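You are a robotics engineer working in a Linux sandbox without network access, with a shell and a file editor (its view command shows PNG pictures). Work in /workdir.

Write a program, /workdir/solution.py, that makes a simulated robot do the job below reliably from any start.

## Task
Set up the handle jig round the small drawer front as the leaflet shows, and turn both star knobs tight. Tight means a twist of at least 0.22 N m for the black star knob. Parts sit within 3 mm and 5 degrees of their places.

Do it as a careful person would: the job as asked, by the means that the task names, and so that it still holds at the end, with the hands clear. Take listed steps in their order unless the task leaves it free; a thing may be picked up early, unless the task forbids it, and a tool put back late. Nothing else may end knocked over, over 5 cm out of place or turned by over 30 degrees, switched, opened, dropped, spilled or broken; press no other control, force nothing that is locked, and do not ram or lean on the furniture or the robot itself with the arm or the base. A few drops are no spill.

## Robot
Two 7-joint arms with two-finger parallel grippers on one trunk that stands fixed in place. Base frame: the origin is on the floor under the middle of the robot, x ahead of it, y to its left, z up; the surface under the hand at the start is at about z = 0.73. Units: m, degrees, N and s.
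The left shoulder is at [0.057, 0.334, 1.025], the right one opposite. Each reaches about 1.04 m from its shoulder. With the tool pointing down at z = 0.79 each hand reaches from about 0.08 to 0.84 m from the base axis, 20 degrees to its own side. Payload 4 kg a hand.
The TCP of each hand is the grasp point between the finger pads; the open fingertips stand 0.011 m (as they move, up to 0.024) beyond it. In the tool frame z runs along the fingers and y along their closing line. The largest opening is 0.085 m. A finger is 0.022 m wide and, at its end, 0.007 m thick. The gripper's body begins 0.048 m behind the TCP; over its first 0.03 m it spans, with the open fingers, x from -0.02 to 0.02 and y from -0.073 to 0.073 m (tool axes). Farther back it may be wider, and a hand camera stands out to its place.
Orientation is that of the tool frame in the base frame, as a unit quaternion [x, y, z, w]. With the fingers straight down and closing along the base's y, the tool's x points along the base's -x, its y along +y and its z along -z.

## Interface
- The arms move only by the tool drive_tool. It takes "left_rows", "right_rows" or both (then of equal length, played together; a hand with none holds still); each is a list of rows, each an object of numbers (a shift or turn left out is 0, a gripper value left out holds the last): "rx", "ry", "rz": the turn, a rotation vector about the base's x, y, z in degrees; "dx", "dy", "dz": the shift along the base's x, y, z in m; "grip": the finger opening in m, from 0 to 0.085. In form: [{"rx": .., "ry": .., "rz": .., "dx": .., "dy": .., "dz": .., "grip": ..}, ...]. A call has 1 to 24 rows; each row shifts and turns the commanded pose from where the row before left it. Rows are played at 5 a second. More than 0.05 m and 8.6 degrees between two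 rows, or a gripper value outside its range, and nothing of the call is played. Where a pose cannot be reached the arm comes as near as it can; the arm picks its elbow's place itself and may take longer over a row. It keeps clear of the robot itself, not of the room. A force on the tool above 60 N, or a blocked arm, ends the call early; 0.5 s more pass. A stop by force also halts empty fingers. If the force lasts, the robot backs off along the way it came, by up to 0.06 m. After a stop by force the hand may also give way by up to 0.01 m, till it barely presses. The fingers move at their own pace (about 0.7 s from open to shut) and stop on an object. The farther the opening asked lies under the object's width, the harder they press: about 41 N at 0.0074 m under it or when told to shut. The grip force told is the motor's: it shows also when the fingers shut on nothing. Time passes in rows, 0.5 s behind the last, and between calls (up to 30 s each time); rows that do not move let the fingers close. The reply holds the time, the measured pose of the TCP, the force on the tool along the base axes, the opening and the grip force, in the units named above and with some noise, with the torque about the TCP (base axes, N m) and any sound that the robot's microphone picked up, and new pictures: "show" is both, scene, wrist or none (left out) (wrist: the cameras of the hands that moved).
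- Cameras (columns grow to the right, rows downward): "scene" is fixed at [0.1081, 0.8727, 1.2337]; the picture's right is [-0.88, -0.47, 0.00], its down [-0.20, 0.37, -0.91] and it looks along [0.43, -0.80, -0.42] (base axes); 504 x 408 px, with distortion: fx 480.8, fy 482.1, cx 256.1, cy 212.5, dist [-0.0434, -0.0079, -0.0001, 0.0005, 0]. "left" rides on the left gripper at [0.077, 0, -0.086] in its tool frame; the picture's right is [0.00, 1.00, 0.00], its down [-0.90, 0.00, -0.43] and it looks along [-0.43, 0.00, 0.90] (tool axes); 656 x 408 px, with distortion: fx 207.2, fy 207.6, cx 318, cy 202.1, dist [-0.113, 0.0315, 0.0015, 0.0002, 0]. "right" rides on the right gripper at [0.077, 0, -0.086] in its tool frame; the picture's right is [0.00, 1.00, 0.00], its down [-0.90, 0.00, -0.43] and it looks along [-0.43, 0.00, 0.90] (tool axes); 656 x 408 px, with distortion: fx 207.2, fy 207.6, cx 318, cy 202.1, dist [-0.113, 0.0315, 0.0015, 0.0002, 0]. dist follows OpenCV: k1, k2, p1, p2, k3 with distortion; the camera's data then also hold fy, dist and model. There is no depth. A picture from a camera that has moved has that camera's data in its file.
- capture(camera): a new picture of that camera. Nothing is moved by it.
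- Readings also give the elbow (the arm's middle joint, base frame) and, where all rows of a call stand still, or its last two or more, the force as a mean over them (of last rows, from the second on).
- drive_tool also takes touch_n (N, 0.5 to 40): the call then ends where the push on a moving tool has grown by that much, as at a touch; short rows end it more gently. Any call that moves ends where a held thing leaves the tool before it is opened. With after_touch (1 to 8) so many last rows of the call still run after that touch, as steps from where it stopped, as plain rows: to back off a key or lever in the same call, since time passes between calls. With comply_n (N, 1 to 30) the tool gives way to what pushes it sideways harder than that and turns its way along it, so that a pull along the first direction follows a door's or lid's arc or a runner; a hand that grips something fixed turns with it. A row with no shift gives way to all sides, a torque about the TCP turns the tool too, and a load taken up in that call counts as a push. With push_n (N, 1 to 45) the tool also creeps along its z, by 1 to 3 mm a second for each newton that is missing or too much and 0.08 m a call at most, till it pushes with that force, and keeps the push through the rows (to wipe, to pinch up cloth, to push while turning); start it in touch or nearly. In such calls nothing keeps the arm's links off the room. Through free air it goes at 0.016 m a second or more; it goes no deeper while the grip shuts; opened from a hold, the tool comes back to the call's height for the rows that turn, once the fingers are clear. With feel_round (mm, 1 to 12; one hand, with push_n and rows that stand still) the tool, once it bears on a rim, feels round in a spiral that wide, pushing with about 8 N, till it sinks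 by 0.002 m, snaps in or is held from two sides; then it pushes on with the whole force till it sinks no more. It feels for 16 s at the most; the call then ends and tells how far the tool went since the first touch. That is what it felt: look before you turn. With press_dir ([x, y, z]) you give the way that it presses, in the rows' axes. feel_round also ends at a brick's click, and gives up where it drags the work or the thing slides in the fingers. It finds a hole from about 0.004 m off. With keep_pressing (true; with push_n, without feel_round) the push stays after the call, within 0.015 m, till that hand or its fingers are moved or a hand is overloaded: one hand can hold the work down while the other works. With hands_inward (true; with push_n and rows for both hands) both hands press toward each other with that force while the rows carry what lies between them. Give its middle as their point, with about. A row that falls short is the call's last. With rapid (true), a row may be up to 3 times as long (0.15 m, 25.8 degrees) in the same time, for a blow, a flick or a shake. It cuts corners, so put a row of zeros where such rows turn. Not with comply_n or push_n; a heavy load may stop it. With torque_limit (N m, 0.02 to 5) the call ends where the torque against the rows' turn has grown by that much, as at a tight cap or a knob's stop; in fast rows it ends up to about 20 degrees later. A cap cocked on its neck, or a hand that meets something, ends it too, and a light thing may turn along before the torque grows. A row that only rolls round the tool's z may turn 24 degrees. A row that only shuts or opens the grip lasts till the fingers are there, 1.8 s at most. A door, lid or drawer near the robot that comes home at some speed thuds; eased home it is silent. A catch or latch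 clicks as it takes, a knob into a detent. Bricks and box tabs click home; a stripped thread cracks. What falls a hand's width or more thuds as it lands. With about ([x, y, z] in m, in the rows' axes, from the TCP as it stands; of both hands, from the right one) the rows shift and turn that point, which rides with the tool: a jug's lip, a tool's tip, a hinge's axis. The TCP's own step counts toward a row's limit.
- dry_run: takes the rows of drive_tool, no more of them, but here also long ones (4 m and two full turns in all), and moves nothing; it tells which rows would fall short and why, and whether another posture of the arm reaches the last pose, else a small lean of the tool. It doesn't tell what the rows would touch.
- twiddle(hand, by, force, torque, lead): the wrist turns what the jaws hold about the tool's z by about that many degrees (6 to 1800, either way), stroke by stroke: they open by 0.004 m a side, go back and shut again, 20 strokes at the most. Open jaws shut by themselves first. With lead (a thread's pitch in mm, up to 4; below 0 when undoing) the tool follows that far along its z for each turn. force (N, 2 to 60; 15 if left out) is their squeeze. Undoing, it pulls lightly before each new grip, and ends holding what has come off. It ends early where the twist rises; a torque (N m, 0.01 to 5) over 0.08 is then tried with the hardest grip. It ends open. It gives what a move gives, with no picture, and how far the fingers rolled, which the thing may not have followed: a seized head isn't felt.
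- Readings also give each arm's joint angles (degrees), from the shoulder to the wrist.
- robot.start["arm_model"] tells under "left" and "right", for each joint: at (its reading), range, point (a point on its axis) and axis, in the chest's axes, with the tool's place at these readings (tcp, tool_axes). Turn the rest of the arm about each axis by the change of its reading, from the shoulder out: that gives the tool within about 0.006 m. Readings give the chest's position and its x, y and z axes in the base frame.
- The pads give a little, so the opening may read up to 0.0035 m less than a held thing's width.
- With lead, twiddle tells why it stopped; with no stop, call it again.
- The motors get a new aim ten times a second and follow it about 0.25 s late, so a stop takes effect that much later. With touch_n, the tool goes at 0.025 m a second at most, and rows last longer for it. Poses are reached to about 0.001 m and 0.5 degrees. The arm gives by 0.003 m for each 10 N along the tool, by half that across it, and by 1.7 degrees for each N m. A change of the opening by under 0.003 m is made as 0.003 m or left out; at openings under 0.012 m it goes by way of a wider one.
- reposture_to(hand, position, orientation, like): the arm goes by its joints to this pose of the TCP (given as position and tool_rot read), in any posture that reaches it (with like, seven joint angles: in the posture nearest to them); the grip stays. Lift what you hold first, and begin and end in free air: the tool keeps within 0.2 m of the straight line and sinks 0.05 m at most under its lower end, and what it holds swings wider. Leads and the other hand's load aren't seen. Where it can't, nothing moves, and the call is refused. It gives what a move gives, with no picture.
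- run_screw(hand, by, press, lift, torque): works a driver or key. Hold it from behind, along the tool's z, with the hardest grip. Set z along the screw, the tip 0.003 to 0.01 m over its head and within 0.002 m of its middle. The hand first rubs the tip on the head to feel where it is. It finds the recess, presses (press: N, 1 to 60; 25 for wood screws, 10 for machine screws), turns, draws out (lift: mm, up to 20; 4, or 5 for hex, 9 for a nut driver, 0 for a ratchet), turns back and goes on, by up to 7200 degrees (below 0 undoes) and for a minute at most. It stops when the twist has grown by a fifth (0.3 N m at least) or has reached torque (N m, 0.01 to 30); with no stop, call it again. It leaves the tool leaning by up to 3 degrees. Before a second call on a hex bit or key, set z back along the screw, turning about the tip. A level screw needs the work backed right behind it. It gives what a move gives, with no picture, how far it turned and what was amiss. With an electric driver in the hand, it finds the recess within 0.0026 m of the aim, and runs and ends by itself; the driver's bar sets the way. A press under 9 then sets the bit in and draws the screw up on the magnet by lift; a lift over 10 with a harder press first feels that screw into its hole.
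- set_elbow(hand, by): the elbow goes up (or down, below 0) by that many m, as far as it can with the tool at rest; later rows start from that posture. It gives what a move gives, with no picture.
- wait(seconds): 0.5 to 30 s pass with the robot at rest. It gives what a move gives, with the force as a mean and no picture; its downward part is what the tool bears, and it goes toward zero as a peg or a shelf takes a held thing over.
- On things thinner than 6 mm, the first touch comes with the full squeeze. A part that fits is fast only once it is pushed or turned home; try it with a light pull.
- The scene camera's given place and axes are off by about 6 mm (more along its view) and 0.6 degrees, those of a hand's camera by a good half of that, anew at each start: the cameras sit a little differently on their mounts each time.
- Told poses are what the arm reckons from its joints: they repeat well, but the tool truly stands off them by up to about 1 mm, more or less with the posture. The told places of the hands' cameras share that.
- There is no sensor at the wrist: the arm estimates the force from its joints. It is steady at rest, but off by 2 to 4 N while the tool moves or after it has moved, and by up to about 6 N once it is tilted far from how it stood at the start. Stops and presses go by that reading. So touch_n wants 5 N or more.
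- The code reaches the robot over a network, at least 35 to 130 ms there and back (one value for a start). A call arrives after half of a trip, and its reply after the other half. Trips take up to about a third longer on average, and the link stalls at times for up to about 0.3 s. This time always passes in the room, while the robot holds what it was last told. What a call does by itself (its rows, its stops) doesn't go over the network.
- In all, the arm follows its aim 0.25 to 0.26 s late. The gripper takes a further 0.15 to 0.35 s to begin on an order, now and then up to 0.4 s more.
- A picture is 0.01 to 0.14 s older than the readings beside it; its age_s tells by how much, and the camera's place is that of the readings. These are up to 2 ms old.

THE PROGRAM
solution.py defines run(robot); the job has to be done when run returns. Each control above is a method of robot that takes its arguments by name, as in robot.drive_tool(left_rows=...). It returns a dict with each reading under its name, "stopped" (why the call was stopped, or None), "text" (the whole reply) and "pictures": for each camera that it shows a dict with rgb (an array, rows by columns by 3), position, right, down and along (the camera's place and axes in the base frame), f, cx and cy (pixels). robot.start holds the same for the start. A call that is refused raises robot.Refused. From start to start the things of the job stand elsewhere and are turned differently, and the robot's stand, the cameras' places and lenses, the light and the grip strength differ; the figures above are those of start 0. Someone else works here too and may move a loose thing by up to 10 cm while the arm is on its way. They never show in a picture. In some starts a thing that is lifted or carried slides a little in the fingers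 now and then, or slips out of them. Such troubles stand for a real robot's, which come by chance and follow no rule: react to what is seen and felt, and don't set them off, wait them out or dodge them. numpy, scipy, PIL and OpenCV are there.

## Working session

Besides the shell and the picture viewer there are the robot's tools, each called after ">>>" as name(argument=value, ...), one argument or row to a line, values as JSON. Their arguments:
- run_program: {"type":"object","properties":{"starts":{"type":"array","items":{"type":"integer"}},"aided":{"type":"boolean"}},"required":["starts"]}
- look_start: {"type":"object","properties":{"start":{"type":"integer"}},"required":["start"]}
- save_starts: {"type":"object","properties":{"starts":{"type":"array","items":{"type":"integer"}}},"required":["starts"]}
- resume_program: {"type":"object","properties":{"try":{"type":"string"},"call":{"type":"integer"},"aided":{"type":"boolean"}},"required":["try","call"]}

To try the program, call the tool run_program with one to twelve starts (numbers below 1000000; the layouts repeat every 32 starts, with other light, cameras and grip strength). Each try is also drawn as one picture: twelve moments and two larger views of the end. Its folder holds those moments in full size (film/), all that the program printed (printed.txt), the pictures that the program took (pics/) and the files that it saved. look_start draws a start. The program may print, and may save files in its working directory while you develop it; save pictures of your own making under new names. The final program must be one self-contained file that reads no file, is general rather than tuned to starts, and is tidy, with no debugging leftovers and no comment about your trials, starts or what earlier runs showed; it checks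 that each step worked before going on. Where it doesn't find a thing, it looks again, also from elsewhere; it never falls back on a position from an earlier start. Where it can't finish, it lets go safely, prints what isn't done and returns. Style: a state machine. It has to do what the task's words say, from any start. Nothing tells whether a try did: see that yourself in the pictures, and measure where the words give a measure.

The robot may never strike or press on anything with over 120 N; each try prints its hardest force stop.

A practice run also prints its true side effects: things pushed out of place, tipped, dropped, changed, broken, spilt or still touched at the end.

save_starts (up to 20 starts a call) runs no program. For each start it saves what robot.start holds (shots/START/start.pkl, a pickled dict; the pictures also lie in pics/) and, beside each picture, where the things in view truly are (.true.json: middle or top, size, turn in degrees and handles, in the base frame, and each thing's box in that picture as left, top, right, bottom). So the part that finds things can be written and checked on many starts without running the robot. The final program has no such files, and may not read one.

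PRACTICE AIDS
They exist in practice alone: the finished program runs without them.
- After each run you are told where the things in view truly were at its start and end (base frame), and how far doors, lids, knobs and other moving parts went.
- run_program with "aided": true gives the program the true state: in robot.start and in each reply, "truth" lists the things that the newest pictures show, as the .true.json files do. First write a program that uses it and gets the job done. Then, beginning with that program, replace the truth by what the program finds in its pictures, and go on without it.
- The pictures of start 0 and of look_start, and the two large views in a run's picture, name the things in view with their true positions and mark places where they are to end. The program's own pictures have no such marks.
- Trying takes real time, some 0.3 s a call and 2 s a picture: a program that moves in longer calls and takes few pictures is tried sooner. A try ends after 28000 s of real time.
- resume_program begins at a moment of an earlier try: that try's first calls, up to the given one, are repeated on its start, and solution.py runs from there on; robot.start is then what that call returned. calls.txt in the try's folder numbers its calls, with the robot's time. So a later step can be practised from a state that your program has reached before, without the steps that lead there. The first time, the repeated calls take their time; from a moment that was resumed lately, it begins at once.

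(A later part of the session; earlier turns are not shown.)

```bash
cd /workdir && cat src/60_plan.py dev/hook.py
```

```text
# ---------------------------------------------------------------------------------------------- planning grasps and ways

LOOK_HEIGHT = 0.045
STAND_OFF = pose([0, 0, -0.07])
FIRST_TURN = [pose(rotation=euler(-angle)) for angle in range(0, 101, 20)]


@cache
def hand_points(*gaps):
    """Points over the hand's skin, in the tool frame, with the fingers at each of these openings."""
    points = []
    for gap in gaps:
        sections = finger_sections(gap)
        for half, inner, outer, z in np.vstack([np.linspace(*pair, 3, endpoint=False) for pair in zip(sections, sections[1:])]):
            across = (inner, (inner + outer) / 2, outer) if z > sections[1, 3] else (outer - 0.007, outer)
            points += product(np.linspace(-half, half, 5), across + tuple(-y for y in across), [z])
    points += [(*rim, z) for z in (-0.07, -0.1, -0.14) for rim in circle(0.043, corners=20)]
    points += [(*rim, z) for z in (-0.17, -0.24, -0.32) for rim in circle(0.052, corners=16)]
    points += [(*rim, z) for z in (-0.072, -0.095, -0.12) for rim in circle(0.024, 0.085, corners=10)]
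    points += product((0.05, 0.085), (-0.045, 0, 0.045), (-0.14, -0.18))
    return np.array(points)


def distance_from_hand(poses, points, gap):
    """How near to a hand points come that ride with each of these poses in its tool frame."""
    x, y, z = np.moveaxis(carried(poses, points), -1, 0)
    sections = finger_sections(gap)
    half, inner, outer = (np.interp(-z, -sections[:, 3], sections[:, n]) for n in range(3))
    gripper = np.max([np.abs(x) - half, inner - np.abs(y), np.abs(y) - outer, z - sections[0, 3]], axis=0)
    camera = np.maximum(np.hypot(x - 0.075, y) - 0.045, z + 0.07)
    return np.minimum(gripper, camera).min(axis=1)


class Grip:
    """Two opposite sides of a thing for the fingers to close on, with the tool poses (in its frame) that do so.

    holds: for each, the way the fingers point, where the middle of their tips is, and what it costs.
    """

    def __init__(self, across, width, holds):
        self.across, self.width = across, width
        self.poses = np.array([pose(tips - tip_reach(width) * along, np.c_[np.cross(closing, along), closing, along])
                               for closing in (across, -across) for along, tips, _ in holds])
        self.costs = np.tile([cost for _, _, cost in holds], 2)


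@cache
def main_grip(kind):
    """The grip on a thing's top, by which it can be put into the jig."""
    offsets = (0, -15, 15, -30, 30) if kind.long else (0, -3.5, 3.5, -7, 7)
    holds = []
    for lean, offset, back in product(np.arange(-180, 180, 7.5), offsets, (0, 0.16, 0.32, 0.48)):
        if min(abs(lean), 180 - abs(lean)) <= (22.5 if kind is WASHER else 45 if kind.long else 90):
            along = spin(np.radians(lean) * kind.across) @ -UP
            tips = (kind.size[2] - kind.depth) / 2 * UP + (0.5 - back) * kind.depth * along
            aside = np.cross(kind.across, -UP if kind.long else along)
            shallow = 2 * back + 7 * back ** 2 + 2 * ramp((1 - back) * kind.depth, 0.0042, 0.0025)
            holds.append((along, tips + offset * MM * aside, shallow + abs(offset) / max(offsets) * 0.8))
    return Grip(kind.across, kind.width, holds)


@cache
def spare_grip(kind):
    """A grip that leaves a thing's top free for the other hand: across a long thing's thickness, or on a shank."""
    if kind.long:
        (_, _, low), (side, _, high) = kind.prisms[0].corners.min(axis=0), kind.prisms[0].corners.max(axis=0)
        return Grip(UP, high - low, [(way * np.eye(3)[0], np.array([way * (0.012 - side), y, (low + high) / 2]), 0)
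                                     for way, y in product((-1, 1), (-0.025, 0.025))])
    if len(kind.prisms) == 1:
        return main_grip(kind)
    _, radius, shoulder = kind.prisms[1].corners.max(axis=0)
    holds = []
    for way, slant in product((-1, 1), np.arange(0, 91, 15)):
        along, _, edge = (euler(90 - 90 * way) @ euler(0, -slant)).T
        corner = np.array([way * np.interp(slant, [0, 45, 90], [0.004, 0, -0.011]), 0, shoulder - 0.002])
        holds.append((along, corner - 0.011 * edge, 0))
    return Grip(kind.across, 2 * radius, holds)


def lean_of(poses):
    return angle_between(poses[..., :3, 2], -UP)


@dataclass
class Hold:
    """One way to take a part: the tool's pose in the part's frame and in the room, and the fingers' openings."""
    hand: Hand
    body: Body
    grasp: np.ndarray
    pick: np.ndarray
    width: float
    opening: float
    cost: float
    rough: bool = False


@dataclass
class Plan:
    """One carry, to a slot, to the table, or to a meeting with the other hand, which then carries on."""
    hold: Hold
    goal: np.ndarray
    cost: float
    slot: Slot = None
    drop: float = 0.0
    then: 'Plan' = None
    misses: int = 0


def backed(tool, distance):
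    """A tool pose drawn back from a part: as nearly straight up as the plane of the pads allows."""
    return shifted(tool, distance * unit(UP - tool[2, 1] * tool[:3, 1]))


def effort(ease):
    return np.where(ease > 0.05, 1.5 * ramp(ease, 0.8, 0) ** 2, np.inf)


def strain(hand, poses):
    """What it costs a hand to work at these poses and a little above them; inf where it cannot."""
    raised = poses.copy()
    raised[:, 2, 3] += 0.06
    lean = lean_of(poses)
    cost = effort(np.minimum(hand.ease(poses), hand.ease(raised))) + (lean / 30) ** 2
    for balked in hand.balked:
        cost += 2 * ((np.linalg.norm(poses[:, :3, 3] - balked[:3, 3], axis=1) < 0.03)
                     & (np.abs(poses[:, :3, 1] @ balked[:3, 1]) > 0.9))
    return np.where(lean < 66, cost, np.inf)


def crowding(intrusion):
    """What it costs to come so near to other things; inf where the hand would touch them."""
    return np.array([0, 0.25, 0.9, 3.0, np.inf])[np.sum(intrusion > -0.0008, axis=1)]


def wrist_turn(hand, poses, others):
    return 0.002 * np.abs(hand.roll(poses) - hand.roll(others))


def holds_on(hand, body, grip, relief):
    """The ways in which a hand can take a part where it lies, the cheapest first, and each grasp only once."""
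    kind = body.kind
    twins = kind.twins(body.T)
    slopes = np.abs(twins[:, 2, :3] @ grip.across)
    twins = twins[(slopes < (0.72 if kind.long else 0.45)) & ((twins[:, 2, 2] > -0.5) | (not kind.flips))]
    if kind.fold == 0 and abs(body.T[2, 2]) < 0.97:
        twins = twins[np.abs(twins[:, 2, 1]) < 0.05]
    # A long part swings into line between the pads, so the hand may roll a little to reach it.
    rolls = np.array([0, -4, 4, -8, 8] if kind.long else [0])
    tips = pose(tip_reach(grip.width) * UP)
    rolled = np.array([tips @ pose(rotation=euler(roll=roll)) @ inverse(tips) for roll in rolls])
    twin, grasp, roll = np.indices((len(twins), len(grip.poses), len(rolls))).reshape(3, -1)
    picks = twins[twin] @ grip.poses[grasp] @ rolled[roll]
    costs = grip.costs[grasp] + 0.4 * np.abs(rolls[roll]) + strain(hand, picks) + wrist_turn(hand, picks, hand.tool)
    order, holds = np.argsort(costs)[:np.isfinite(costs).sum()], {}
    openings = grip.width + np.array([0.016, 0.010, 0.006])
    for batch in np.split(order, range(500, len(order), 500)) if len(order) else ():
        extra = np.array([crowding(relief.intrusion(picks[batch], hand_points(grip.width, opening))) + penalty
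                          for opening, penalty in zip(openings, (0, 0.3, 1.0))])
        for n, opening, cost in zip(batch, openings[extra.argmin(axis=0)], costs[batch] + extra.min(axis=0)):
            if cost < (holds[grasp[n]].cost if grasp[n] in holds else np.inf):
                holds[grasp[n]] = Hold(hand, body, grip.poses[grasp[n]], picks[n], grip.width, opening, cost)
        if len(holds) > 150:
            break
    return sorted(holds.values(), key=lambda hold: hold.cost)


def rough_holds(hand, body, relief):
    """Holds across the outline that a part shows from above, however it lies: good enough to move it somewhere better."""
    holds = []
    for bearing in [np.degrees(np.arctan2(-body.T[0, 1], body.T[1, 1]))] if body.kind.long else range(0, 180, 15):
        frame = pose(rotation=euler(bearing))
        corners = apply(inverse(frame) @ body.T, body.kind.corners)
        width, length, height = np.ptp(corners, axis=0) / MM
        box = Kind('box', None, [Prism(rectangle(width, length), -height / 2, height / 2)], fold=1, depth=min(height - 1, 14))
        box = Body(box, frame @ pose((corners.min(axis=0) + corners.max(axis=0)) / 2))
        holds += holds_on(hand, box, main_grip(box.kind), relief)[:1]
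    return [replace(hold, body=body, grasp=inverse(body.T) @ hold.pick, rough=True) for hold in holds]


def plan_carry(holds, goals, relief):
    """The cheapest carry with one of these holds of one hand to one of the goals, which are (pose, slot); or None."""
    if not holds or not goals:
        return None
    hand, kind, width, best = holds[0].hand, holds[0].body.kind, holds[0].width, None
    hold, goal = np.indices((len(holds), len(goals))).reshape(2, -1)
    picks, grasps, costs = (np.array([getattr(each, name) for each in holds])[hold] for name in ('pick', 'grasp', 'cost'))
    targets = np.array([T for T, _ in goals])[goal]
    places = targets @ grasps
    costs = costs + strain(hand, places) + wrist_turn(hand, places, picks) + 0.5 * np.linalg.norm((places - picks)[:, :2, 3], axis=1)
    if kind is KNOB and goals[0][1]:
        screwed = targets @ FIRST_TURN[-1] @ grasps
        costs += np.where(wrist_turn(hand, places, screwed) < 0.36, strain(hand, screwed), np.inf)
    for batch in np.split(np.argsort(costs), range(200, len(costs), 200)):
        if costs[batch[0]] >= cost_of(best):
            break
        intrusion = relief.intrusion(places[batch], hand_points(width, width + 0.007))
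        drops = np.maximum(intrusion[:, 0] + 0.001, 0)
        totals = costs[batch] + 0.3 * crowding(intrusion - drops[:, None]) + 150 * drops
        totals[drops > (kind.drop if goals[0][1] else 0.003)] = np.inf
        if totals.min() < cost_of(best):
            n = totals.argmin()
            place, slot = goals[goal[batch[n]]]
            best = Plan(holds[hold[batch[n]]], place, totals[n], slot, drops[n])
    return best


def cost_of(plan):
    return plan.cost if plan else np.inf


@cache
def meeting_poses():
    """Tool poses in the air in front of the robot, turned every way that points down or level."""
    turns = [euler(bearing, lean) @ euler(yaw) @ FINGERS_DOWN
             for bearing, lean, yaw in product(range(0, 360, 30), range(15, 106, 15), range(0, 360, 30))]
    return np.array([pose(place, turn) for place in product((0.42, 0.5), (0.0, 0.07, 0.14), (0.86,)) for turn in turns])


def plan_meeting(hold, taker, take, gap, relief):
    """Where a held part suits the other hand best, whose tool is to be at take in its frame: that pose and its cost."""
    giving = meeting_poses().copy()
    sides = [(hold.hand, np.eye(4), hold.width), (taker, inverse(hold.grasp) @ take, gap)]
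    costs = sum(effort(np.minimum(hand.ease(giving @ tool), hand.ease(giving @ tool @ STAND_OFF)) - 0.3)
                + (lean_of(giving @ tool) / 90) ** 2 + 20 * np.maximum(0.13 - hand.elbow_room(giving @ tool @ STAND_OFF), 0)
                for hand, tool, _ in sides)
    order = np.argsort(costs)[:40]
    giving, costs = giving[order], costs[order]
    rise = np.max([relief.intrusion(giving @ tool @ back, hand_points(opening))[:, 3] + 0.02
                   for _, tool, opening in sides for back in (np.eye(4), STAND_OFF)], axis=0).clip(0)
    costs = np.where(rise < 0.1, costs + 10 * rise, np.inf)
    for n in np.argsort(costs)[:np.isfinite(costs).sum()]:
        meeting = shifted(giving[n], rise[n] * UP)
        ways = [(hand, np.array(hand.line(hand.home, meeting @ tool @ STAND_OFF, 0.03))) for hand, tool, _ in sides]
        if all(hand.ease(way).min() > 0.15 and relief.intrusion(way, hand_points(gap)).max() < -0.008 for hand, way in ways):
            return meeting @ inverse(hold.grasp), costs[n]
    return np.eye(4), np.inf


def plan_handover(holds, taker, goals, relief):
    """The cheapest way to turn a part over by passing it to the other hand, which takes it to a goal; or None."""
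    best = None
    for hold in holds[:6]:
        grip = main_grip(hold.body.kind)
        straight, gap = np.flatnonzero(lean_of(grip.poses) < 1), grip.width + 0.014
        twins = hold.body.kind.twins(np.eye(4))[::1 if hold.body.kind.fold else 6]
        twin, grasp = (index.ravel() for index in np.meshgrid(np.arange(len(twins)), straight))
        takes = twins[twin] @ grip.poses[grasp]
        beside = inverse(hold.grasp) @ takes
        room = np.minimum(distance_from_hand(beside, hand_points(grip.width, gap), hold.width),
                          distance_from_hand(np.linalg.inv(beside), hand_points(hold.width), gap))
        costs = np.where(room > 0.004, grip.costs[grasp] + ramp(room, 0.007, 0.004), np.inf)
        for n in np.argsort(costs)[:min(np.isfinite(costs).sum(), 6)]:
            meeting, cost = plan_meeting(hold, taker, takes[n], gap, relief)
            taking = Hold(taker, hold.body, grip.poses[grasp[n]], meeting @ takes[n], grip.width, gap, hold.cost + costs[n] + cost)
            then = plan_carry([taking], goals, relief)
            if cost_of(then) < cost_of(best):
                best = Plan(hold, meeting, then.cost, then=then)
    return best


def nudges_of(hand, body, relief):
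    """Ways to squeeze a leaning long part upright, or to draw any part toward more room with the shut fingertips."""
    if body.kind.long and 0.4 < abs(body.T[2, 2]) < 0.9:
        yield from (Plan(hold, body.T, hold.cost - 2) for hold in rough_holds(hand, body, relief))
    points = apply(body.T, body.kind.points)
    for bearing, yaw in product(range(0, 360, 30), (0, 180)):
        pick = tool_pose(np.r_[body.position[:2], points[:, 2].max() + tip_reach(0)], bearing + yaw)
        stroke = np.array([pose(length * euler(bearing)[:, 0]) for length in (0, 0.01, 0.02, 0.035)])
        cost = (strain(hand, stroke @ pick) + crowding(relief.intrusion(stroke @ pick, hand_points(0)))).max()
        cost += 30 * relief.intrusion(stroke, points + 0.002 * UP).clip(0).sum()
        if np.isfinite(cost):
            yield Plan(Hold(hand, body, inverse(body.T) @ pick, pick, 0, 0, cost), stroke[-1] @ body.T, cost)


def slot_goals(bench, kind):
    return [(T, slot) for slot in bench.open_slots() if slot.kind is kind
            for T in kind.twins(bench.base.T @ slot.local) if T[2, 2] > 0]


def nearest_rest(body):
    """The way of lying still that is nearest to how a part is turned now."""
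    tilt = 0 if body.upright else angle_between(body.T[:3, 2], UP)
    return euler(0, min(body.kind.rests, key=lambda rest: abs(rest - tilt)))


def table_goals(kind, attitude, relief):
    """Free places on the table for a part in that attitude, at any heading."""
    turned = [pose(rotation=euler(heading) @ attitude) for heading in range(0, 360, 20)]
    return [(shifted(T, np.r_[spot, TABLE_Z - kind.bottom(T)]), None) for spot in relief.free_spots(kind.radius, 5) for T in turned]


def detours(hand, first, last):
    """Stops between two poses: none, or back from the far side of the table, or over a place where the wrist turns freely."""
    hub = np.array([0.44, 0.2 * hand.side, max(first[2, 3], last[2, 3])])
    slants = (0, 0.5, -0.5, 1.2, -1.2) if max(first[0, 3], last[0, 3]) > 0.7 else ()
    backs = [[first, last]] + [[shifted(T, min(0.68 - T[0, 3], 0) * np.array([1, slant, 0])) for T in (first, last)] for slant in slants]
    hubs = [pose(hub, first[:3, :3]), tool_pose(hub, 180), pose(hub, last[:3, :3])]
    return [[leave, *middle, enter] for middle in ([], hubs[::2], hubs) for leave, enter in backs]


def plan_route(hand, end, relief, points):
    """Tool poses that lead to a pose: up, across as low as is safe, and down. None if no way is clear."""
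    start = hand.aim
    ends = [[shifted(T, max(height - T[2, 3], 0) * UP) for T in (start, end)] for height in np.r_[0, np.arange(0.78, 1.0, 0.01)]]
    ends = [pair for pair, below in zip(ends, [None] + ends) if below is None or not np.allclose(pair, below)]
    for stops in chain(*zip(*([[first, *middle, last] for middle in detours(hand, first, last)] for first, last in ends))):
        way = np.array(stops[:1] + hand.lines(stops, 0.012))
        ease = hand.ease(way)
        if ease.min() > min(0.02, ease[0] - 0.01):
            intrusion = relief.intrusion(way, points)
            at_an_end = np.minimum(*(np.linalg.norm((way - T)[:, :2, 3], axis=1) for T in (start, end))) < 0.02
            if np.where(at_an_end & (intrusion[:, 2] > 0.1), intrusion[:, 0], intrusion[:, 2]).max() < -0.006:
                return [*stops, end]
    return None


# ======== DEV HOOK ========
import warnings; warnings.filterwarnings('ignore', message='Gimbal')
import pickle, zlib, base64, time as _time, traceback, builtins
np.set_printoptions(precision=1, suppress=True, linewidth=200)
_KINDS = {k.name: k for k in globals().values() if isinstance(k, Kind)}
_LOG = None
def log(*a):
    builtins.print(*a, file=_LOG, flush=True)
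def print(*a):
    builtins.print(f'[{_R.n}]', *a); log('!!', *a)
def fmt(T):
    e = Rotation.from_matrix(T[:3, :3]).as_euler('ZYX', degrees=True)
    return f'{T[:3, 3] * 1e3} {e}'
def rel(a, b):
    return f'{(a[:3, 3] - b[:3, 3]) * 1e3} {Rotation.from_matrix(a[:3, :3] @ b[:3, :3].T).as_rotvec(degrees=True)}'
class Wrap:
    def __init__(s, robot, n=0):
        s.r, s.n, s.start, s.Refused, s.pics, s.truth = robot, n, robot.start, robot.Refused, [], None
    def __getattr__(s, name):
        f = getattr(s.r, name)
        def call(**a):
            try: r = f(**a)
            except Exception as e:
                log('  REFUSED', name, str(e)[:300]); raise
            s.n += 1
            h = a.get('hand') or ('left' if 'left_rows' in a else 'right')
            opts = {k: v for k, v in a.items() if not k.endswith('rows') and k not in ('hand', 'like', 'position', 'orientation')}
            n = len(a.get(h + '_rows', []))
            T = pose(r[h + '_position'], Rotation.from_quat(r[h + '_tool_rot']).as_matrix())
            extra = [l for l in r['text'].split('\n') if any(w in l for w in ('short', 'sound', 'felt', 'twist', 'rolled', 'left the', 'reach'))]
            log(f'  {s.n} t{r["t"]:.0f} {h[0]} {name if name != "drive_tool" else n} {opts or ""} {T[:3, 3] * 1e3} {tool_angles(T)} F{np.array(r[h + "_contact_force"])} g{r[h + "_finger_gap"] * 1e3:.1f} E{(np.array(r[h + "_elbow"]) * 1e3).astype(int)}', r['stopped'] or '', ' / '.join(extra)[:400])
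            if r.get('truth'): s.truth = r['truth']
            for cam, p in (r.get('pictures') or {}).items():
                s.pics.append(dict(n=s.n, hand=cam, tool=pose(r[cam + '_position'], Rotation.from_quat(r[cam + '_tool_rot']).as_matrix()), gap=r[cam + '_finger_gap'], pic={k: v for k, v in p.items() if k != 'rgb'}, truth=r.get('truth')))
            return r
        return call
def dump(J):
    b = J.bench
    d = dict(hands=[(h.mount, h.calibrated, h.table_colour) for h in J.hands], offsets=[h.offset for h in J.hands], surveys=J.surveys, setbacks=J.setbacks)
    if b: d.update(base=b.base.T, seen=[s.seen for s in b.slots], pegs=[x.T for x in b.pegs], fixtures=[(x.kind.name, x.T) for x in b.fixtures], loose=[(x.kind.name, x.T, x.score) for x in b.loose], ground=b.ground)
    return zlib.compress(pickle.dumps(d))
def undump(J, z):
    d = pickle.loads(zlib.decompress(z))
    for h, x in zip(J.hands, d['hands']): h.mount, h.calibrated, h.table_colour = x
    for h, x in zip(J.hands, d.get('offsets', [])): h.offset = x; h.aim = h.tool
    J.surveys, J.setbacks = d['surveys'], 0
    if 'base' in d:
        b = J.bench = Bench(Body(BASE, d['base'])); b.ground = d['ground']
        for s, x in zip(b.slots, d['seen']): s.seen = x
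        b.pegs = [Body(PEG, T) for T in d.get('pegs', [])]
        b.fixtures = [Body(_KINDS[n], T) for n, T in d['fixtures']]; b.loose = [Body(_KINDS[n], T, sc) for n, T, sc in d['loose']]
def _spy(owner, name, show):
    f = getattr(owner, name) if owner else globals()[name]
    def g(*a, **k):
        r = f(*a, **k)
        try: log('   >', name, show(r, *a, **k))
        except Exception as e: log('   >', name, 'spy failed', e)
        return r
    setattr(owner, name, g) if owner else globals().__setitem__(name, g)
_spy(None, 'fit_held', lambda r, kind, T, *a, **k: f'{kind.name} {r[1]:.2f} moved {rel(r[0], T)} at {fmt(r[0])}')
_spy(Bench, 'refresh', lambda r, b, view, part: f'{r} {part.score:.2f} {fmt(part.T)}')
_spy(Bench, 'locate', lambda r, b, slot, *a: f'{fmt(r)}')
_spy(Bench, 'measure', lambda r, b, kind, local, *a: f'{kind.name} {r[1]:.2f} off {rel(r[0], local)}')
_spy(None, 'plan_route', lambda r, *a: 'NONE' if r is None else f'{len(r)} z{r[1][2, 3] * 1e3:.0f}')
RESUME = None
STOP = lambda J, name: J.setbacks - _INJ['n'] > 7 or (name == 'choose' and J.bench.open_slots() and J.bench.open_slots()[0].step > _INJ.get('until', 99))
_INJ = dict(p=0.0, n=0, at=None, kinds=None, done={}, most=1)
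_rng = np.random.default_rng()
_drive, _set = Hand.drive, Job.close_on
def _close_on(J, hold):
    ok = _set(J, hold); name = hold.body.kind.name; _INJ['at'] = None
    if ok and J.held is None and _rng.random() < _INJ['p'] and (not _INJ['kinds'] or name in _INJ['kinds']) and _INJ['done'].get(name, 0) < _INJ['most']:
        _INJ['at'] = int(_rng.integers(2, 20)); _INJ['name'] = name
    return ok
def _drive2(hand, way, grip=None, **o):
    J = _INJ['J']
    if _INJ['at'] is not None and J.held is not None and hand is J.hand and grip is None and 'show' not in o and _INJ['state'] in ('grasp', 'carry'):
        if _INJ['at'] < len(way) or (_INJ['state'] == 'carry' and len(way) < 24 and _rng.random() < 0.7):
            k = _INJ['at'] if _INJ['at'] < len(way) else int(_rng.integers(0, len(way))); _INJ['at'] = None; _INJ['n'] += 1
            _INJ['done'][_INJ['name']] = _INJ['done'].get(_INJ['name'], 0) + 1
            k = max(k - 2, 0)
            if k: _drive(hand, way[:k], **o)
            _drive(hand, way[k:k + 4], grip=min(hand.gap + 0.012, 0.085)); log('!! INJECTED', _INJ['name'], hand.tool[:3, 3] * 1e3)
            _drive(hand, [shifted(hand.aim, 0.03 * UP)] * 2); _drive(hand, [hand.aim] * 2, grip=0.0)
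            return False
        _INJ['at'] -= len(way)
    return _drive(hand, way, grip, **o)
Hand.drive, Job.close_on = _drive2, _close_on
def run(robot):
    global _LOG, _R
    _LOG = open('log.txt', 'w'); _R = Wrap(robot, RESUME[0] if RESUME else 0)
    J = Job(_R); _INJ['J'] = J; state = J.wake; states = {}; t0 = _time.time()
    if RESUME:
        undump(J, base64.b85decode(RESUME[2])); state = getattr(J, RESUME[1])
    try:
        while state:
            name = _INJ['state'] = state.__name__
            if name in ('choose', 'tighten', 'survey', 'inspect'): states[_R.n, name] = dump(J)
            log(f'== {name} @{_R.n} {_time.time() - t0:.0f}s')
            if STOP and STOP(J, name): break
            state = J.step(state)
            if name == 'survey' and J.bench:
                for x in [J.bench.base] + J.bench.fixtures + J.bench.loose: log('    ', x.kind.name, f'{x.score:.2f}', fmt(x.T))
            if name in ('choose', 'approach') and J.plan:
                p = J.plan
                while p:
                    h = p.hold; log(f'   plan {h.hand.name} {h.body.kind.name} cost {p.cost:.2f} pick {h.pick[:3, 3] * 1e3} {tool_angles(h.pick)} open {h.width * 1e3:.0f}/{h.opening * 1e3:.0f} goal {fmt(p.goal)} slot {p.slot is not None} drop {p.drop * 1e3:.1f}'); p = p.then
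    except Exception:
        builtins.print(traceback.format_exc()[-1500:]); log(traceback.format_exc())
    builtins.print(f'{_R.n} calls, {len(_R.pics)} pics, {_time.time() - t0:.0f}s')
    pickle.dump(dict(states=states, pics=_R.pics), open('dev.pkl', 'wb'))
```

```bash
cd /workdir && cat src/45_bench.py src/30_fit.py; cat dev/ed.py; ls runs | tail -20
```

```text
# ---------------------------------------------------------------------------------------------- what is known of the bench

class Bench:
    """The base with what sits in it, the fixtures, the loose parts and the height of everything else."""

    def __init__(self, base):
        self.base, self.slots = base, leaflet()
        self.fixtures, self.pegs, self.loose, self.doubts = [], [], [], []
        self.ground = np.full(MAP_SHAPE, TABLE_Z, np.float32)

    def jig(self):
        studs = [Body(STUD, self.base.T @ pose([0, y * MM, 0.0335])) for y in STUDS]
        return [self.base] + studs + [Body(slot.kind, self.base.T @ slot.seen) for slot in self.slots if slot.seen is not None]

    def bodies(self, without=None):
        return [body for body in self.jig() + self.fixtures + self.pegs + self.loose if body is not without]

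    def open_slots(self):
        """The empty places of the leaflet's next step."""
        empty = [slot for slot in self.slots if slot.seen is None]
        return [slot for slot in empty if slot.step == empty[0].step]

    def missing(self, kind):
        wanted = sum(slot.kind is kind and slot.seen is None for slot in self.slots) + (kind in (RACK, STAND))
        return wanted - sum(body.kind is kind for body in self.loose + self.fixtures)

    def admit(self, candidates, least_score):
        """Takes the best candidates for loose parts, whatever their kinds."""
        for body in sorted(candidates, key=lambda body: -body.score):
            least = max(least_score, 0.5) if body.kind.material == 'beech' else least_score
            self.loose += best_of([body], self.missing(body.kind), self.bodies(), least)

    def survey(self, views):
        """Finds the fixtures and every part that is not yet in the jig: first those that lie plainly, then the rest."""
        self.loose, candidates = [], []
        for kinds in ([RACK], [BAR, FRONT, FENCE], [STAND], [KNOB, SPACER, DOG, WASHER, SILVER_BUSH, BLACK_BUSH]):
            kinds = [kind for kind in kinds if self.missing(kind)]
            self.ground = ground_map(views, self.bodies()) if kinds else self.ground
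            for kind in kinds:
                search = Search(kind, views, self.bodies(), self.ground)
                if kind.depth:
                    found = search.resting(self.missing(kind))
                    self.admit(found, SURE)
                    candidates += found
                else:
                    self.fixtures += self.under_fence(kind) or best_of(search.resting(1), 1, [self.base] + self.loose, LIKELY)
        self.ground = ground_map(views, self.bodies())
        for kind in {slot.kind for slot in self.slots if self.missing(slot.kind)}:
            candidates += Search(kind, views, self.bodies(), self.ground).tumbled(self.missing(kind))
        self.admit(candidates, LIKELY)
        for body in self.loose:
            if body.score < 0.72:
                leaning = identify_tumbled(body.kind, body.T, in_sight(views, body.position, self.ground), self.bodies(without=body))
                if leaning.score > body.score + 0.04:
                    body.T, body.score = leaning.T, leaning.score
        self.ground = ground_map(views, self.bodies())

    def under_fence(self, kind):
        """The stand, if the fence sits in it and hides it."""
        return [Body(STAND, shifted(body.T, -0.011 * UP), 1) for body in self.loose
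                if kind is STAND and body.kind is FENCE and body.upright and 0.002 < FENCE.bottom(body.T) - TABLE_Z < 0.007]

    def on_jig(self, body):
        return np.any(footprint(body.kind, body.T) & self.plate()) and body.position[2] > TABLE_Z + 0.02

    def plate(self):
        return footprint(BASE, self.base.T)

    def refit(self, body, views, also=()):
        """Fits a body's place and heading anew."""
        slack = [3, 3, 0.2, 0.05, 0.05, 1 if body.kind.long else 8]
        body.T = fit(body.kind, body.T, views, slack, self.bodies(without=body) + list(also))

    def refresh(self, view, part):
        """Measures a part and its neighbours in a close picture. False if one of them is no longer there.

        One picture does not overrule a survey that has since found the thing at that same place again.
        """
        eye = view.camera[:3, 3]
        for body in [self.base] + self.fixtures + self.loose:
            others = self.bodies(without=body)
            if body not in self.loose:
                if np.linalg.norm(body.position - part.position) < body.kind.radius + 0.04:
                    self.refit(body, [view])
            elif body is part or (np.linalg.norm(body.position - part.position) < body.kind.radius + 0.12
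                                  and view.sees(apply(body.T, body.kind.corners)).mean() > 0.7
                                  and not hidden(eye, body.position[None], others)[0]):
                self.refit(body, [view])
                body.score = likeness(body.kind, body.T, [view], others)
                doubted = any(np.linalg.norm(body.position - place) < 0.005 for place in self.doubts)
                if body.score < (0.33 if body is part else 0.15) and not doubted:
                    self.doubts.append(body.position)
                    return False
        return True

    def locate(self, slot, view, held):
        """Where a slot is, as measured in one picture."""
        self.refit(self.base, [view], [held])
        place = self.base.T @ shifted(slot.local, slot.aim)
        if slot.step == 7:
            bar = next(body for body in self.jig() if body.kind is BAR)
            others = [body for body in self.jig() if body.kind is not BAR] + [held]
            bar = fit(BAR, bar.T, [view], [0.7, 0.7, 0.2, 0.05, 0.05, 0.2], others, reaches=(3, 2, 2))
            place[:2, 3] = apply(bar, slot.local[:3, 3] * [1, 1, 0])[:2]
        return place

    def measure(self, kind, local, views):
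        """The pose of a part that should sit at a place of the jig, both in the base's frame, and how well it shows."""
        others = [body for body in self.bodies() if np.linalg.norm(body.position - apply(self.base.T, local[:3, 3])) > 0.007
                  or body.kind is not kind]
        guesses = [self.base.T @ local @ pose(rotation=euler(turn)) for turn in (range(0, 72, 12) if kind is KNOB else [0])]
        poses = [fit(kind, T, views, [2, 2, 1.5, 1, 1, 5], others, reaches=(5, 3, 2, 2)) for T in guesses]
        return max(((inverse(self.base.T) @ T, likeness(kind, T, views, others)) for T in poses), key=lambda pair: pair[1])

    def confirm(self, slot, views, least_score):
        """Whether the pictures show a part sitting in a slot as it should; if so, it is noted there."""
        seen, score = self.measure(slot.kind, slot.local, views)
        if score > least_score and slot.fits(seen):
            slot.seen = seen
        return slot.seen is not None

    def take(self, body):
        """Forgets a part that has been picked up; whatever it lay on stays."""
        self.loose.remove(body)
        covered = footprint(body.kind, body.T) > self.plate()
        underside = apply(body.T, body.kind.corners)[:, 2].max() - body.kind.size[2]
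        if body.kind is WASHER and abs(underside - TABLE_Z - WASHER.perch) < 0.002 and not self.on_jig(body):
            self.pegs.append(Body(PEG, body.T))
        elif underside > TABLE_Z + 0.007:
            self.ground[covered] = np.maximum(self.ground[covered], underside)

    def relief(self, without=None):
        height = cv2.resize(self.ground, None, fx=2, fy=2, interpolation=cv2.INTER_NEAREST)
        shapes = [apply(body.T, prism.corners) for body in self.bodies(without) for prism in body.kind.prisms]
        drawn = np.zeros_like(height)
        for corners in sorted(shapes, key=lambda corners: corners[:, 2].max()):
            fill_hull(drawn, ((corners[:, :2] - MAP_ORIGIN) / MM + 0.5)[:, ::-1], corners[:, 2].max())
        return Relief(np.maximum(height, drawn))


class Relief:
    """The height of everything on the table, mm by mm, and the same spread sideways by 3, 6 and 12 mm."""

    def __init__(self, height):
        self.maps = [height]
        for cells in (3, 3, 6):
            self.maps.append(grown(self.maps[-1], cells))

    def intrusion(self, poses, points):
        """How deep points that ride with each pose sink into each of the maps at most: [pose, map]."""
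        world = carried(poses, points)
        x, y = (np.clip((world[..., n] - MAP_ORIGIN[n]) / MM + 1, 0, self.maps[0].shape[n] - 1).astype(int) for n in (0, 1))
        return np.stack([(height[x, y] - world[..., 2]).max(axis=1) for height in self.maps], axis=1)

    def free_spots(self, radius, count):
        """The roomiest places on the table that both hands reach well."""
        room = cv2.distanceTransform((self.maps[0] < TABLE_Z + 0.002).astype(np.uint8), cv2.DIST_L2, 5) * MM
        x, y = (MAP_ORIGIN[n] + MM * index for n, index in enumerate(np.indices(room.shape, sparse=True)))
        merit = np.minimum(room, radius + 0.07) - 0.1 * np.hypot(x - 0.42, y)
        merit[(room < radius + 0.015) | (x < 0.31 + radius) | (x > 0.55) | (np.abs(y) > 0.25)] = -1
        spots = []
        while len(spots) < count and merit.max() > -1:
            spots.append(MAP_ORIGIN + MM * np.array(np.unravel_index(merit.argmax(), merit.shape)))
            merit[np.hypot(x - spots[-1][0], y - spots[-1][1]) < 0.05] = -1
        return spots


# ---------------------------------------------------------------------------------------------- fitting things to pictures

CONTRAST = np.array([[2.0, 0.0, 0.33], [-2.0, -1.5, 0.34], [0.0, 1.5, 0.33]], np.float32)


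def hidden(eye, points, bodies):
    """Which points lie behind one of these bodies."""
    behind = np.zeros(len(points), bool)
    way = points - eye
    for body in bodies:
        share = np.clip(way @ (body.position - eye) / np.sum(way * way, axis=1), 0, 1)
        if np.any(np.linalg.norm(eye + share[:, None] * way - body.position, axis=1) < body.kind.radius):
            back = inverse(body.T)
            for prism in body.kind.prisms:
                behind |= prism.crossing(apply(back, eye), apply(back, points)) < 0.995
    return behind


def visible_edges(kind, T, view, others):
    """Edge points of a thing that a picture should show: points, outward directions, which are outline, which holes."""
    eye = apply(inverse(T), view.camera[:3, 3])
    point, tangent, first, second, hole = np.split(kind.edges, [3, 6, 9, 12], axis=1)
    hole, sight = hole[:, 0] > 0, unit(eye - point)
    facing_first, facing_second = np.sum(sight * first, axis=1), np.sum(sight * second, axis=1)
    rim, shows_first, shows_second = tangent[:, 2] == 0, facing_first > 0, facing_second > 0
    outline = ~hole & (shows_first != shows_second)
    crease = ~hole & rim & (facing_first > 0.15) & (facing_second > 0.15) & (kind.material not in ('black', 'silver'))
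    if kind.material == 'silver':
        # Bright steel mirrors the table in its sides: only the faces that look upward stand out.
        shows_first, shows_second = shows_first & (first @ T[2, :3] > 0.2), shows_second & (second @ T[2, :3] > 0.2)
        outline = ~hole & (shows_first != shows_second) & (rim | outline)
    chosen = np.flatnonzero(outline | crease | (hole & shows_first & (facing_first > 0.45)))
    seen, outline = np.ones(len(chosen), bool), outline[chosen]
    for number, prism in enumerate(kind.prisms if len(kind.prisms) > 1 else ()):
        share = np.where(kind.edge_owner[chosen] == number, np.inf, prism.crossing(eye, point[chosen]))
        seen &= share > 0.999
        outline &= np.isinf(share)
    world = apply(T, point[chosen])
    if len(chosen):
        seen &= view.sees(world) & ~hidden(view.camera[:3, 3], world, others)
    chosen = chosen[seen]
    outward = unit(np.cross(sight[chosen], tangent[chosen]))
    away = np.where(shows_first[chosen, None], second[chosen], first[chosen])
    outward *= np.sign(np.sum(outward * away, axis=1))[:, None]
    return world[seen], tangent[chosen] @ T[:3, :3].T, outward @ T[:3, :3].T, outline[seen], hole[chosen]


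class Trace:
    """The edges of a thing as found in one picture, searched for within some pixels of where they should be."""

    def __init__(self, kind, T, view, reach, others=()):
        self.view = view
        self.points, tangent, outward, self.outline, hole = visible_edges(kind, T, view, others)
        count, self.worth = len(self.points), np.where(self.outline, 1.0, 0.6)
        self.weight, self.miss, self.slope = np.zeros(count), np.zeros(count), np.zeros((count, 3))
        if count == 0:
            return
        pixel = view.project(self.points)
        motion = (view.project(self.points[:, None] + 1e-5 * np.eye(3)) - pixel[:, None]) / 1e-5
        normal = unit(np.einsum('ni,nij->nj', tangent, motion))[:, ::-1] * [1, -1]
        normal *= np.sign(np.einsum('ni,nij,nj->n', outward, motion, normal))[:, None]
        self.slope = np.einsum('nij,nj->ni', motion, normal)
        offsets = np.arange(-reach - 3, reach + 3.1, 0.5)
        line = pixel[:, None] + offsets[:, None] * normal[:, None]
        beside = 0.7 * normal[:, None, ::-1] * [1, -1]
        colour = sum(sample(view.rgb, line + n * beside).astype(np.float32) for n in (-1, 0, 1)) / 3
        step = (colour[:, 4:] + colour[:, 3:-1] - colour[:, 1:-3] - colour[:, :-4]) / 2
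        steepness = np.linalg.norm(step @ CONTRAST, axis=2)
        steepness = np.where(hole[:, None], np.maximum(-step.mean(axis=2), 0), steepness)
        contrast = (steepness / (colour[:, 2:-2].mean(axis=2) + 25))[:, 4:-4]
        own = sample(view.colour_of(kind, T), line) / 255.0
        inside, outside = (own[:, :-12] + own[:, 2:-10]) / 2, (own[:, 10:-2] + own[:, 12:]) / 2
        quality = ramp(contrast, 0.015, 0.16) ** 0.7 * (0.25 + 0.75 * inside)
        quality *= np.where(self.outline[:, None], 1 - 0.6 * outside, 1) * (sample(view.clear, line)[:, 6:-6] > 250)
        before, here, after = steepness[:, 3:-5], steepness[:, 4:-4], steepness[:, 5:-3]
        quality *= (here >= before) & (here > after)
        merit = quality * (1 + contrast) * np.exp(-0.5 * (offsets[6:-6] / (0.8 * reach)) ** 2)
        best = np.arange(count), merit.argmax(axis=1)
        bend = np.minimum(before[best] - 2 * here[best] + after[best], -1e-6)
        self.miss = offsets[6:-6][best[1]] + 0.25 * np.clip((before[best] - after[best]) / bend, -1, 1)
        self.weight = quality[best] * self.worth

    def jacobian(self, T):
        """How the misses answer to a shift of the thing and a turn about its middle."""
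        return np.c_[self.slope, np.cross(self.points - T[:3, 3], self.slope)]


def robust(weight, miss, reach):
    return weight / (1 + (miss / (0.25 * reach)) ** 2) / (0.3 * reach) ** 2


def fit(kind, T, views, slack, others=(), reaches=(6, 4, 3, 2, 2), axes=np.eye(3)):
    """The pose near T that suits the pictures best. slack: how far it may be off (mm and degrees, along axes)."""
    frame = np.kron(np.eye(2), axes)
    stiffness = frame @ np.diag((np.asarray(slack) * np.repeat([MM, np.pi / 180], 3)) ** -2.0) @ frame.T
    moved = np.zeros(6)
    for reach in reaches:
        traces = [Trace(kind, T, view, reach, others) for view in views]
        jacobian = np.vstack([trace.jacobian(T) for trace in traces])
        miss, weight = (np.concatenate([getattr(trace, name) for trace in traces]) for name in ('miss', 'weight'))
        step = np.zeros(6)
        for _ in range(4):
            weighted = jacobian.T * robust(weight, miss - jacobian @ step, reach)
            step = np.linalg.solve(weighted @ jacobian + stiffness, weighted @ miss - stiffness @ moved)
        moved += step
        T = pose(T[:3, 3] + step[:3], spin(step[3:]) @ T[:3, :3])
    return T


def edge_match(kind, T, views, others=()):
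    """The share of a thing's edges that the pictures bear out."""
    traces = [Trace(kind, T, view, 2, others) for view in views]
    found = sum(np.sum(np.minimum(2 * trace.weight, trace.worth) * np.exp(-0.5 * (trace.miss / 0.8) ** 2)) for trace in traces)
    return found / (sum(trace.worth.sum() for trace in traces) + 10)


def area_match(kind, T, views, others=()):
    """How well a thing's own colour fills its shape in the pictures, and keeps out of the rim round it (-1..1)."""
    inside, outside = [], []
    for view in views:
        shapes = [apply(T, prism.corners) for prism in kind.prisms]
        if kind.material == 'silver':
            shapes = [corners[np.argsort(corners[:, 2])[len(corners) // 2:]] for corners in shapes]
        shapes = [view.project(corners) for corners in shapes]
        low = np.clip(np.vstack(shapes).min(axis=0) - 5, 0, view.rgb.shape[1::-1]).astype(int)
        high = np.clip(np.vstack(shapes).max(axis=0) + 6, 0, view.rgb.shape[1::-1]).astype(int)
        if np.any(high <= low):
            continue
        window = slice(low[1], high[1]), slice(low[0], high[0])
        own, clear = view.colour_of(kind, T)[window], view.clear[window]
        covered = np.zeros_like(clear)
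        for shape in shapes:
            fill_hull(covered, shape - low)
        inside.append(own[(covered > 0) & (clear > 0)])
        outside.append(own[(cv2.dilate(covered, np.ones((7, 7))) > covered) & (clear > 0)])
    inside, outside = (np.concatenate([*values, np.zeros(5)]).mean() / 255 for values in (inside, outside))
    return inside - outside


def calibrate(hand, base, views, others=()):
    """Fits the base's pose and the way that a hand's camera sits on its mount. Returns the pose as that hand sees it."""
    stiffness = np.diag(np.r_[0.02, 0.02, 0.0005, 0.001, 0.001, 0.1, np.full(3, 0.005), np.full(3, 0.01)] ** -2.0)
    moved = np.zeros(12)
    for reach in (10, 8, 6, 4, 3, 2, 2, 2):
        traces = [Trace(BASE, base, view, reach, others) for view in views]
        step = np.zeros(12)
        wobbles = [np.zeros(3) for _ in traces]
        for _ in range(4):
            matrix, vector, parts = stiffness.copy(), -stiffness @ moved, []
            for trace, wobble in zip(traces, wobbles):
                camera = trace.view.camera
                turned = np.c_[trace.slope, np.cross(trace.points - camera[:3, 3], trace.slope)]
                jacobian = np.c_[trace.jacobian(base), -turned @ np.kron(np.eye(2), camera[:3, :3])]
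                weight = robust(trace.weight, trace.miss - jacobian @ step - trace.slope @ wobble, reach)
                # The arm stands a little off its told pose, differently in each posture.
                absorb = np.linalg.solve(trace.slope.T * weight @ trace.slope + np.eye(3) / 0.0003 ** 2, trace.slope.T * weight)
                weighted = jacobian.T * weight - jacobian.T * weight @ trace.slope @ absorb
                matrix, vector = matrix + weighted @ jacobian, vector + weighted @ trace.miss
                parts.append((absorb, trace.miss, jacobian))
            step = np.linalg.solve(matrix, vector)
            wobbles = [absorb @ (miss - jacobian @ step) for absorb, miss, jacobian in parts]
        moved += step
        base = pose(base[:3, 3] + step[:3], spin(step[3:6]) @ base[:3, :3])
        hand.mount = hand.mount @ pose(step[6:9], spin(step[9:]))
    hand.calibrated = True
    return base
def sub(path, old, new):
    path='/workdir/'+path; s=open(path).read(); assert s.count(old)==1,(path,old,s.count(old)); open(path,'w').write(s.replace(old,new))
def between(path,a,b,new):
    path='/workdir/'+path; s=open(path).read(); i=s.index(a); j=s.index(b,i) if b else len(s); open(path,'w').write(s[:i]+new+s[j:])
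G,K,V,T,F,B,H,P,J=['src/'+n+'.py' for n in '10_geometry 15_kit 20_view 30_fit 40_find 45_bench 50_hand 60_plan 70_job'.split()]
029_start67
029_start68
029_start69
029_start70
029_start71
029_start72
029_start73
029_start74
029_start75
030_start72
031_start60
032_start61
033_start53
034_start60
035_start61
036_start53
037_start53
038_start61
039_start53
040_start65
```

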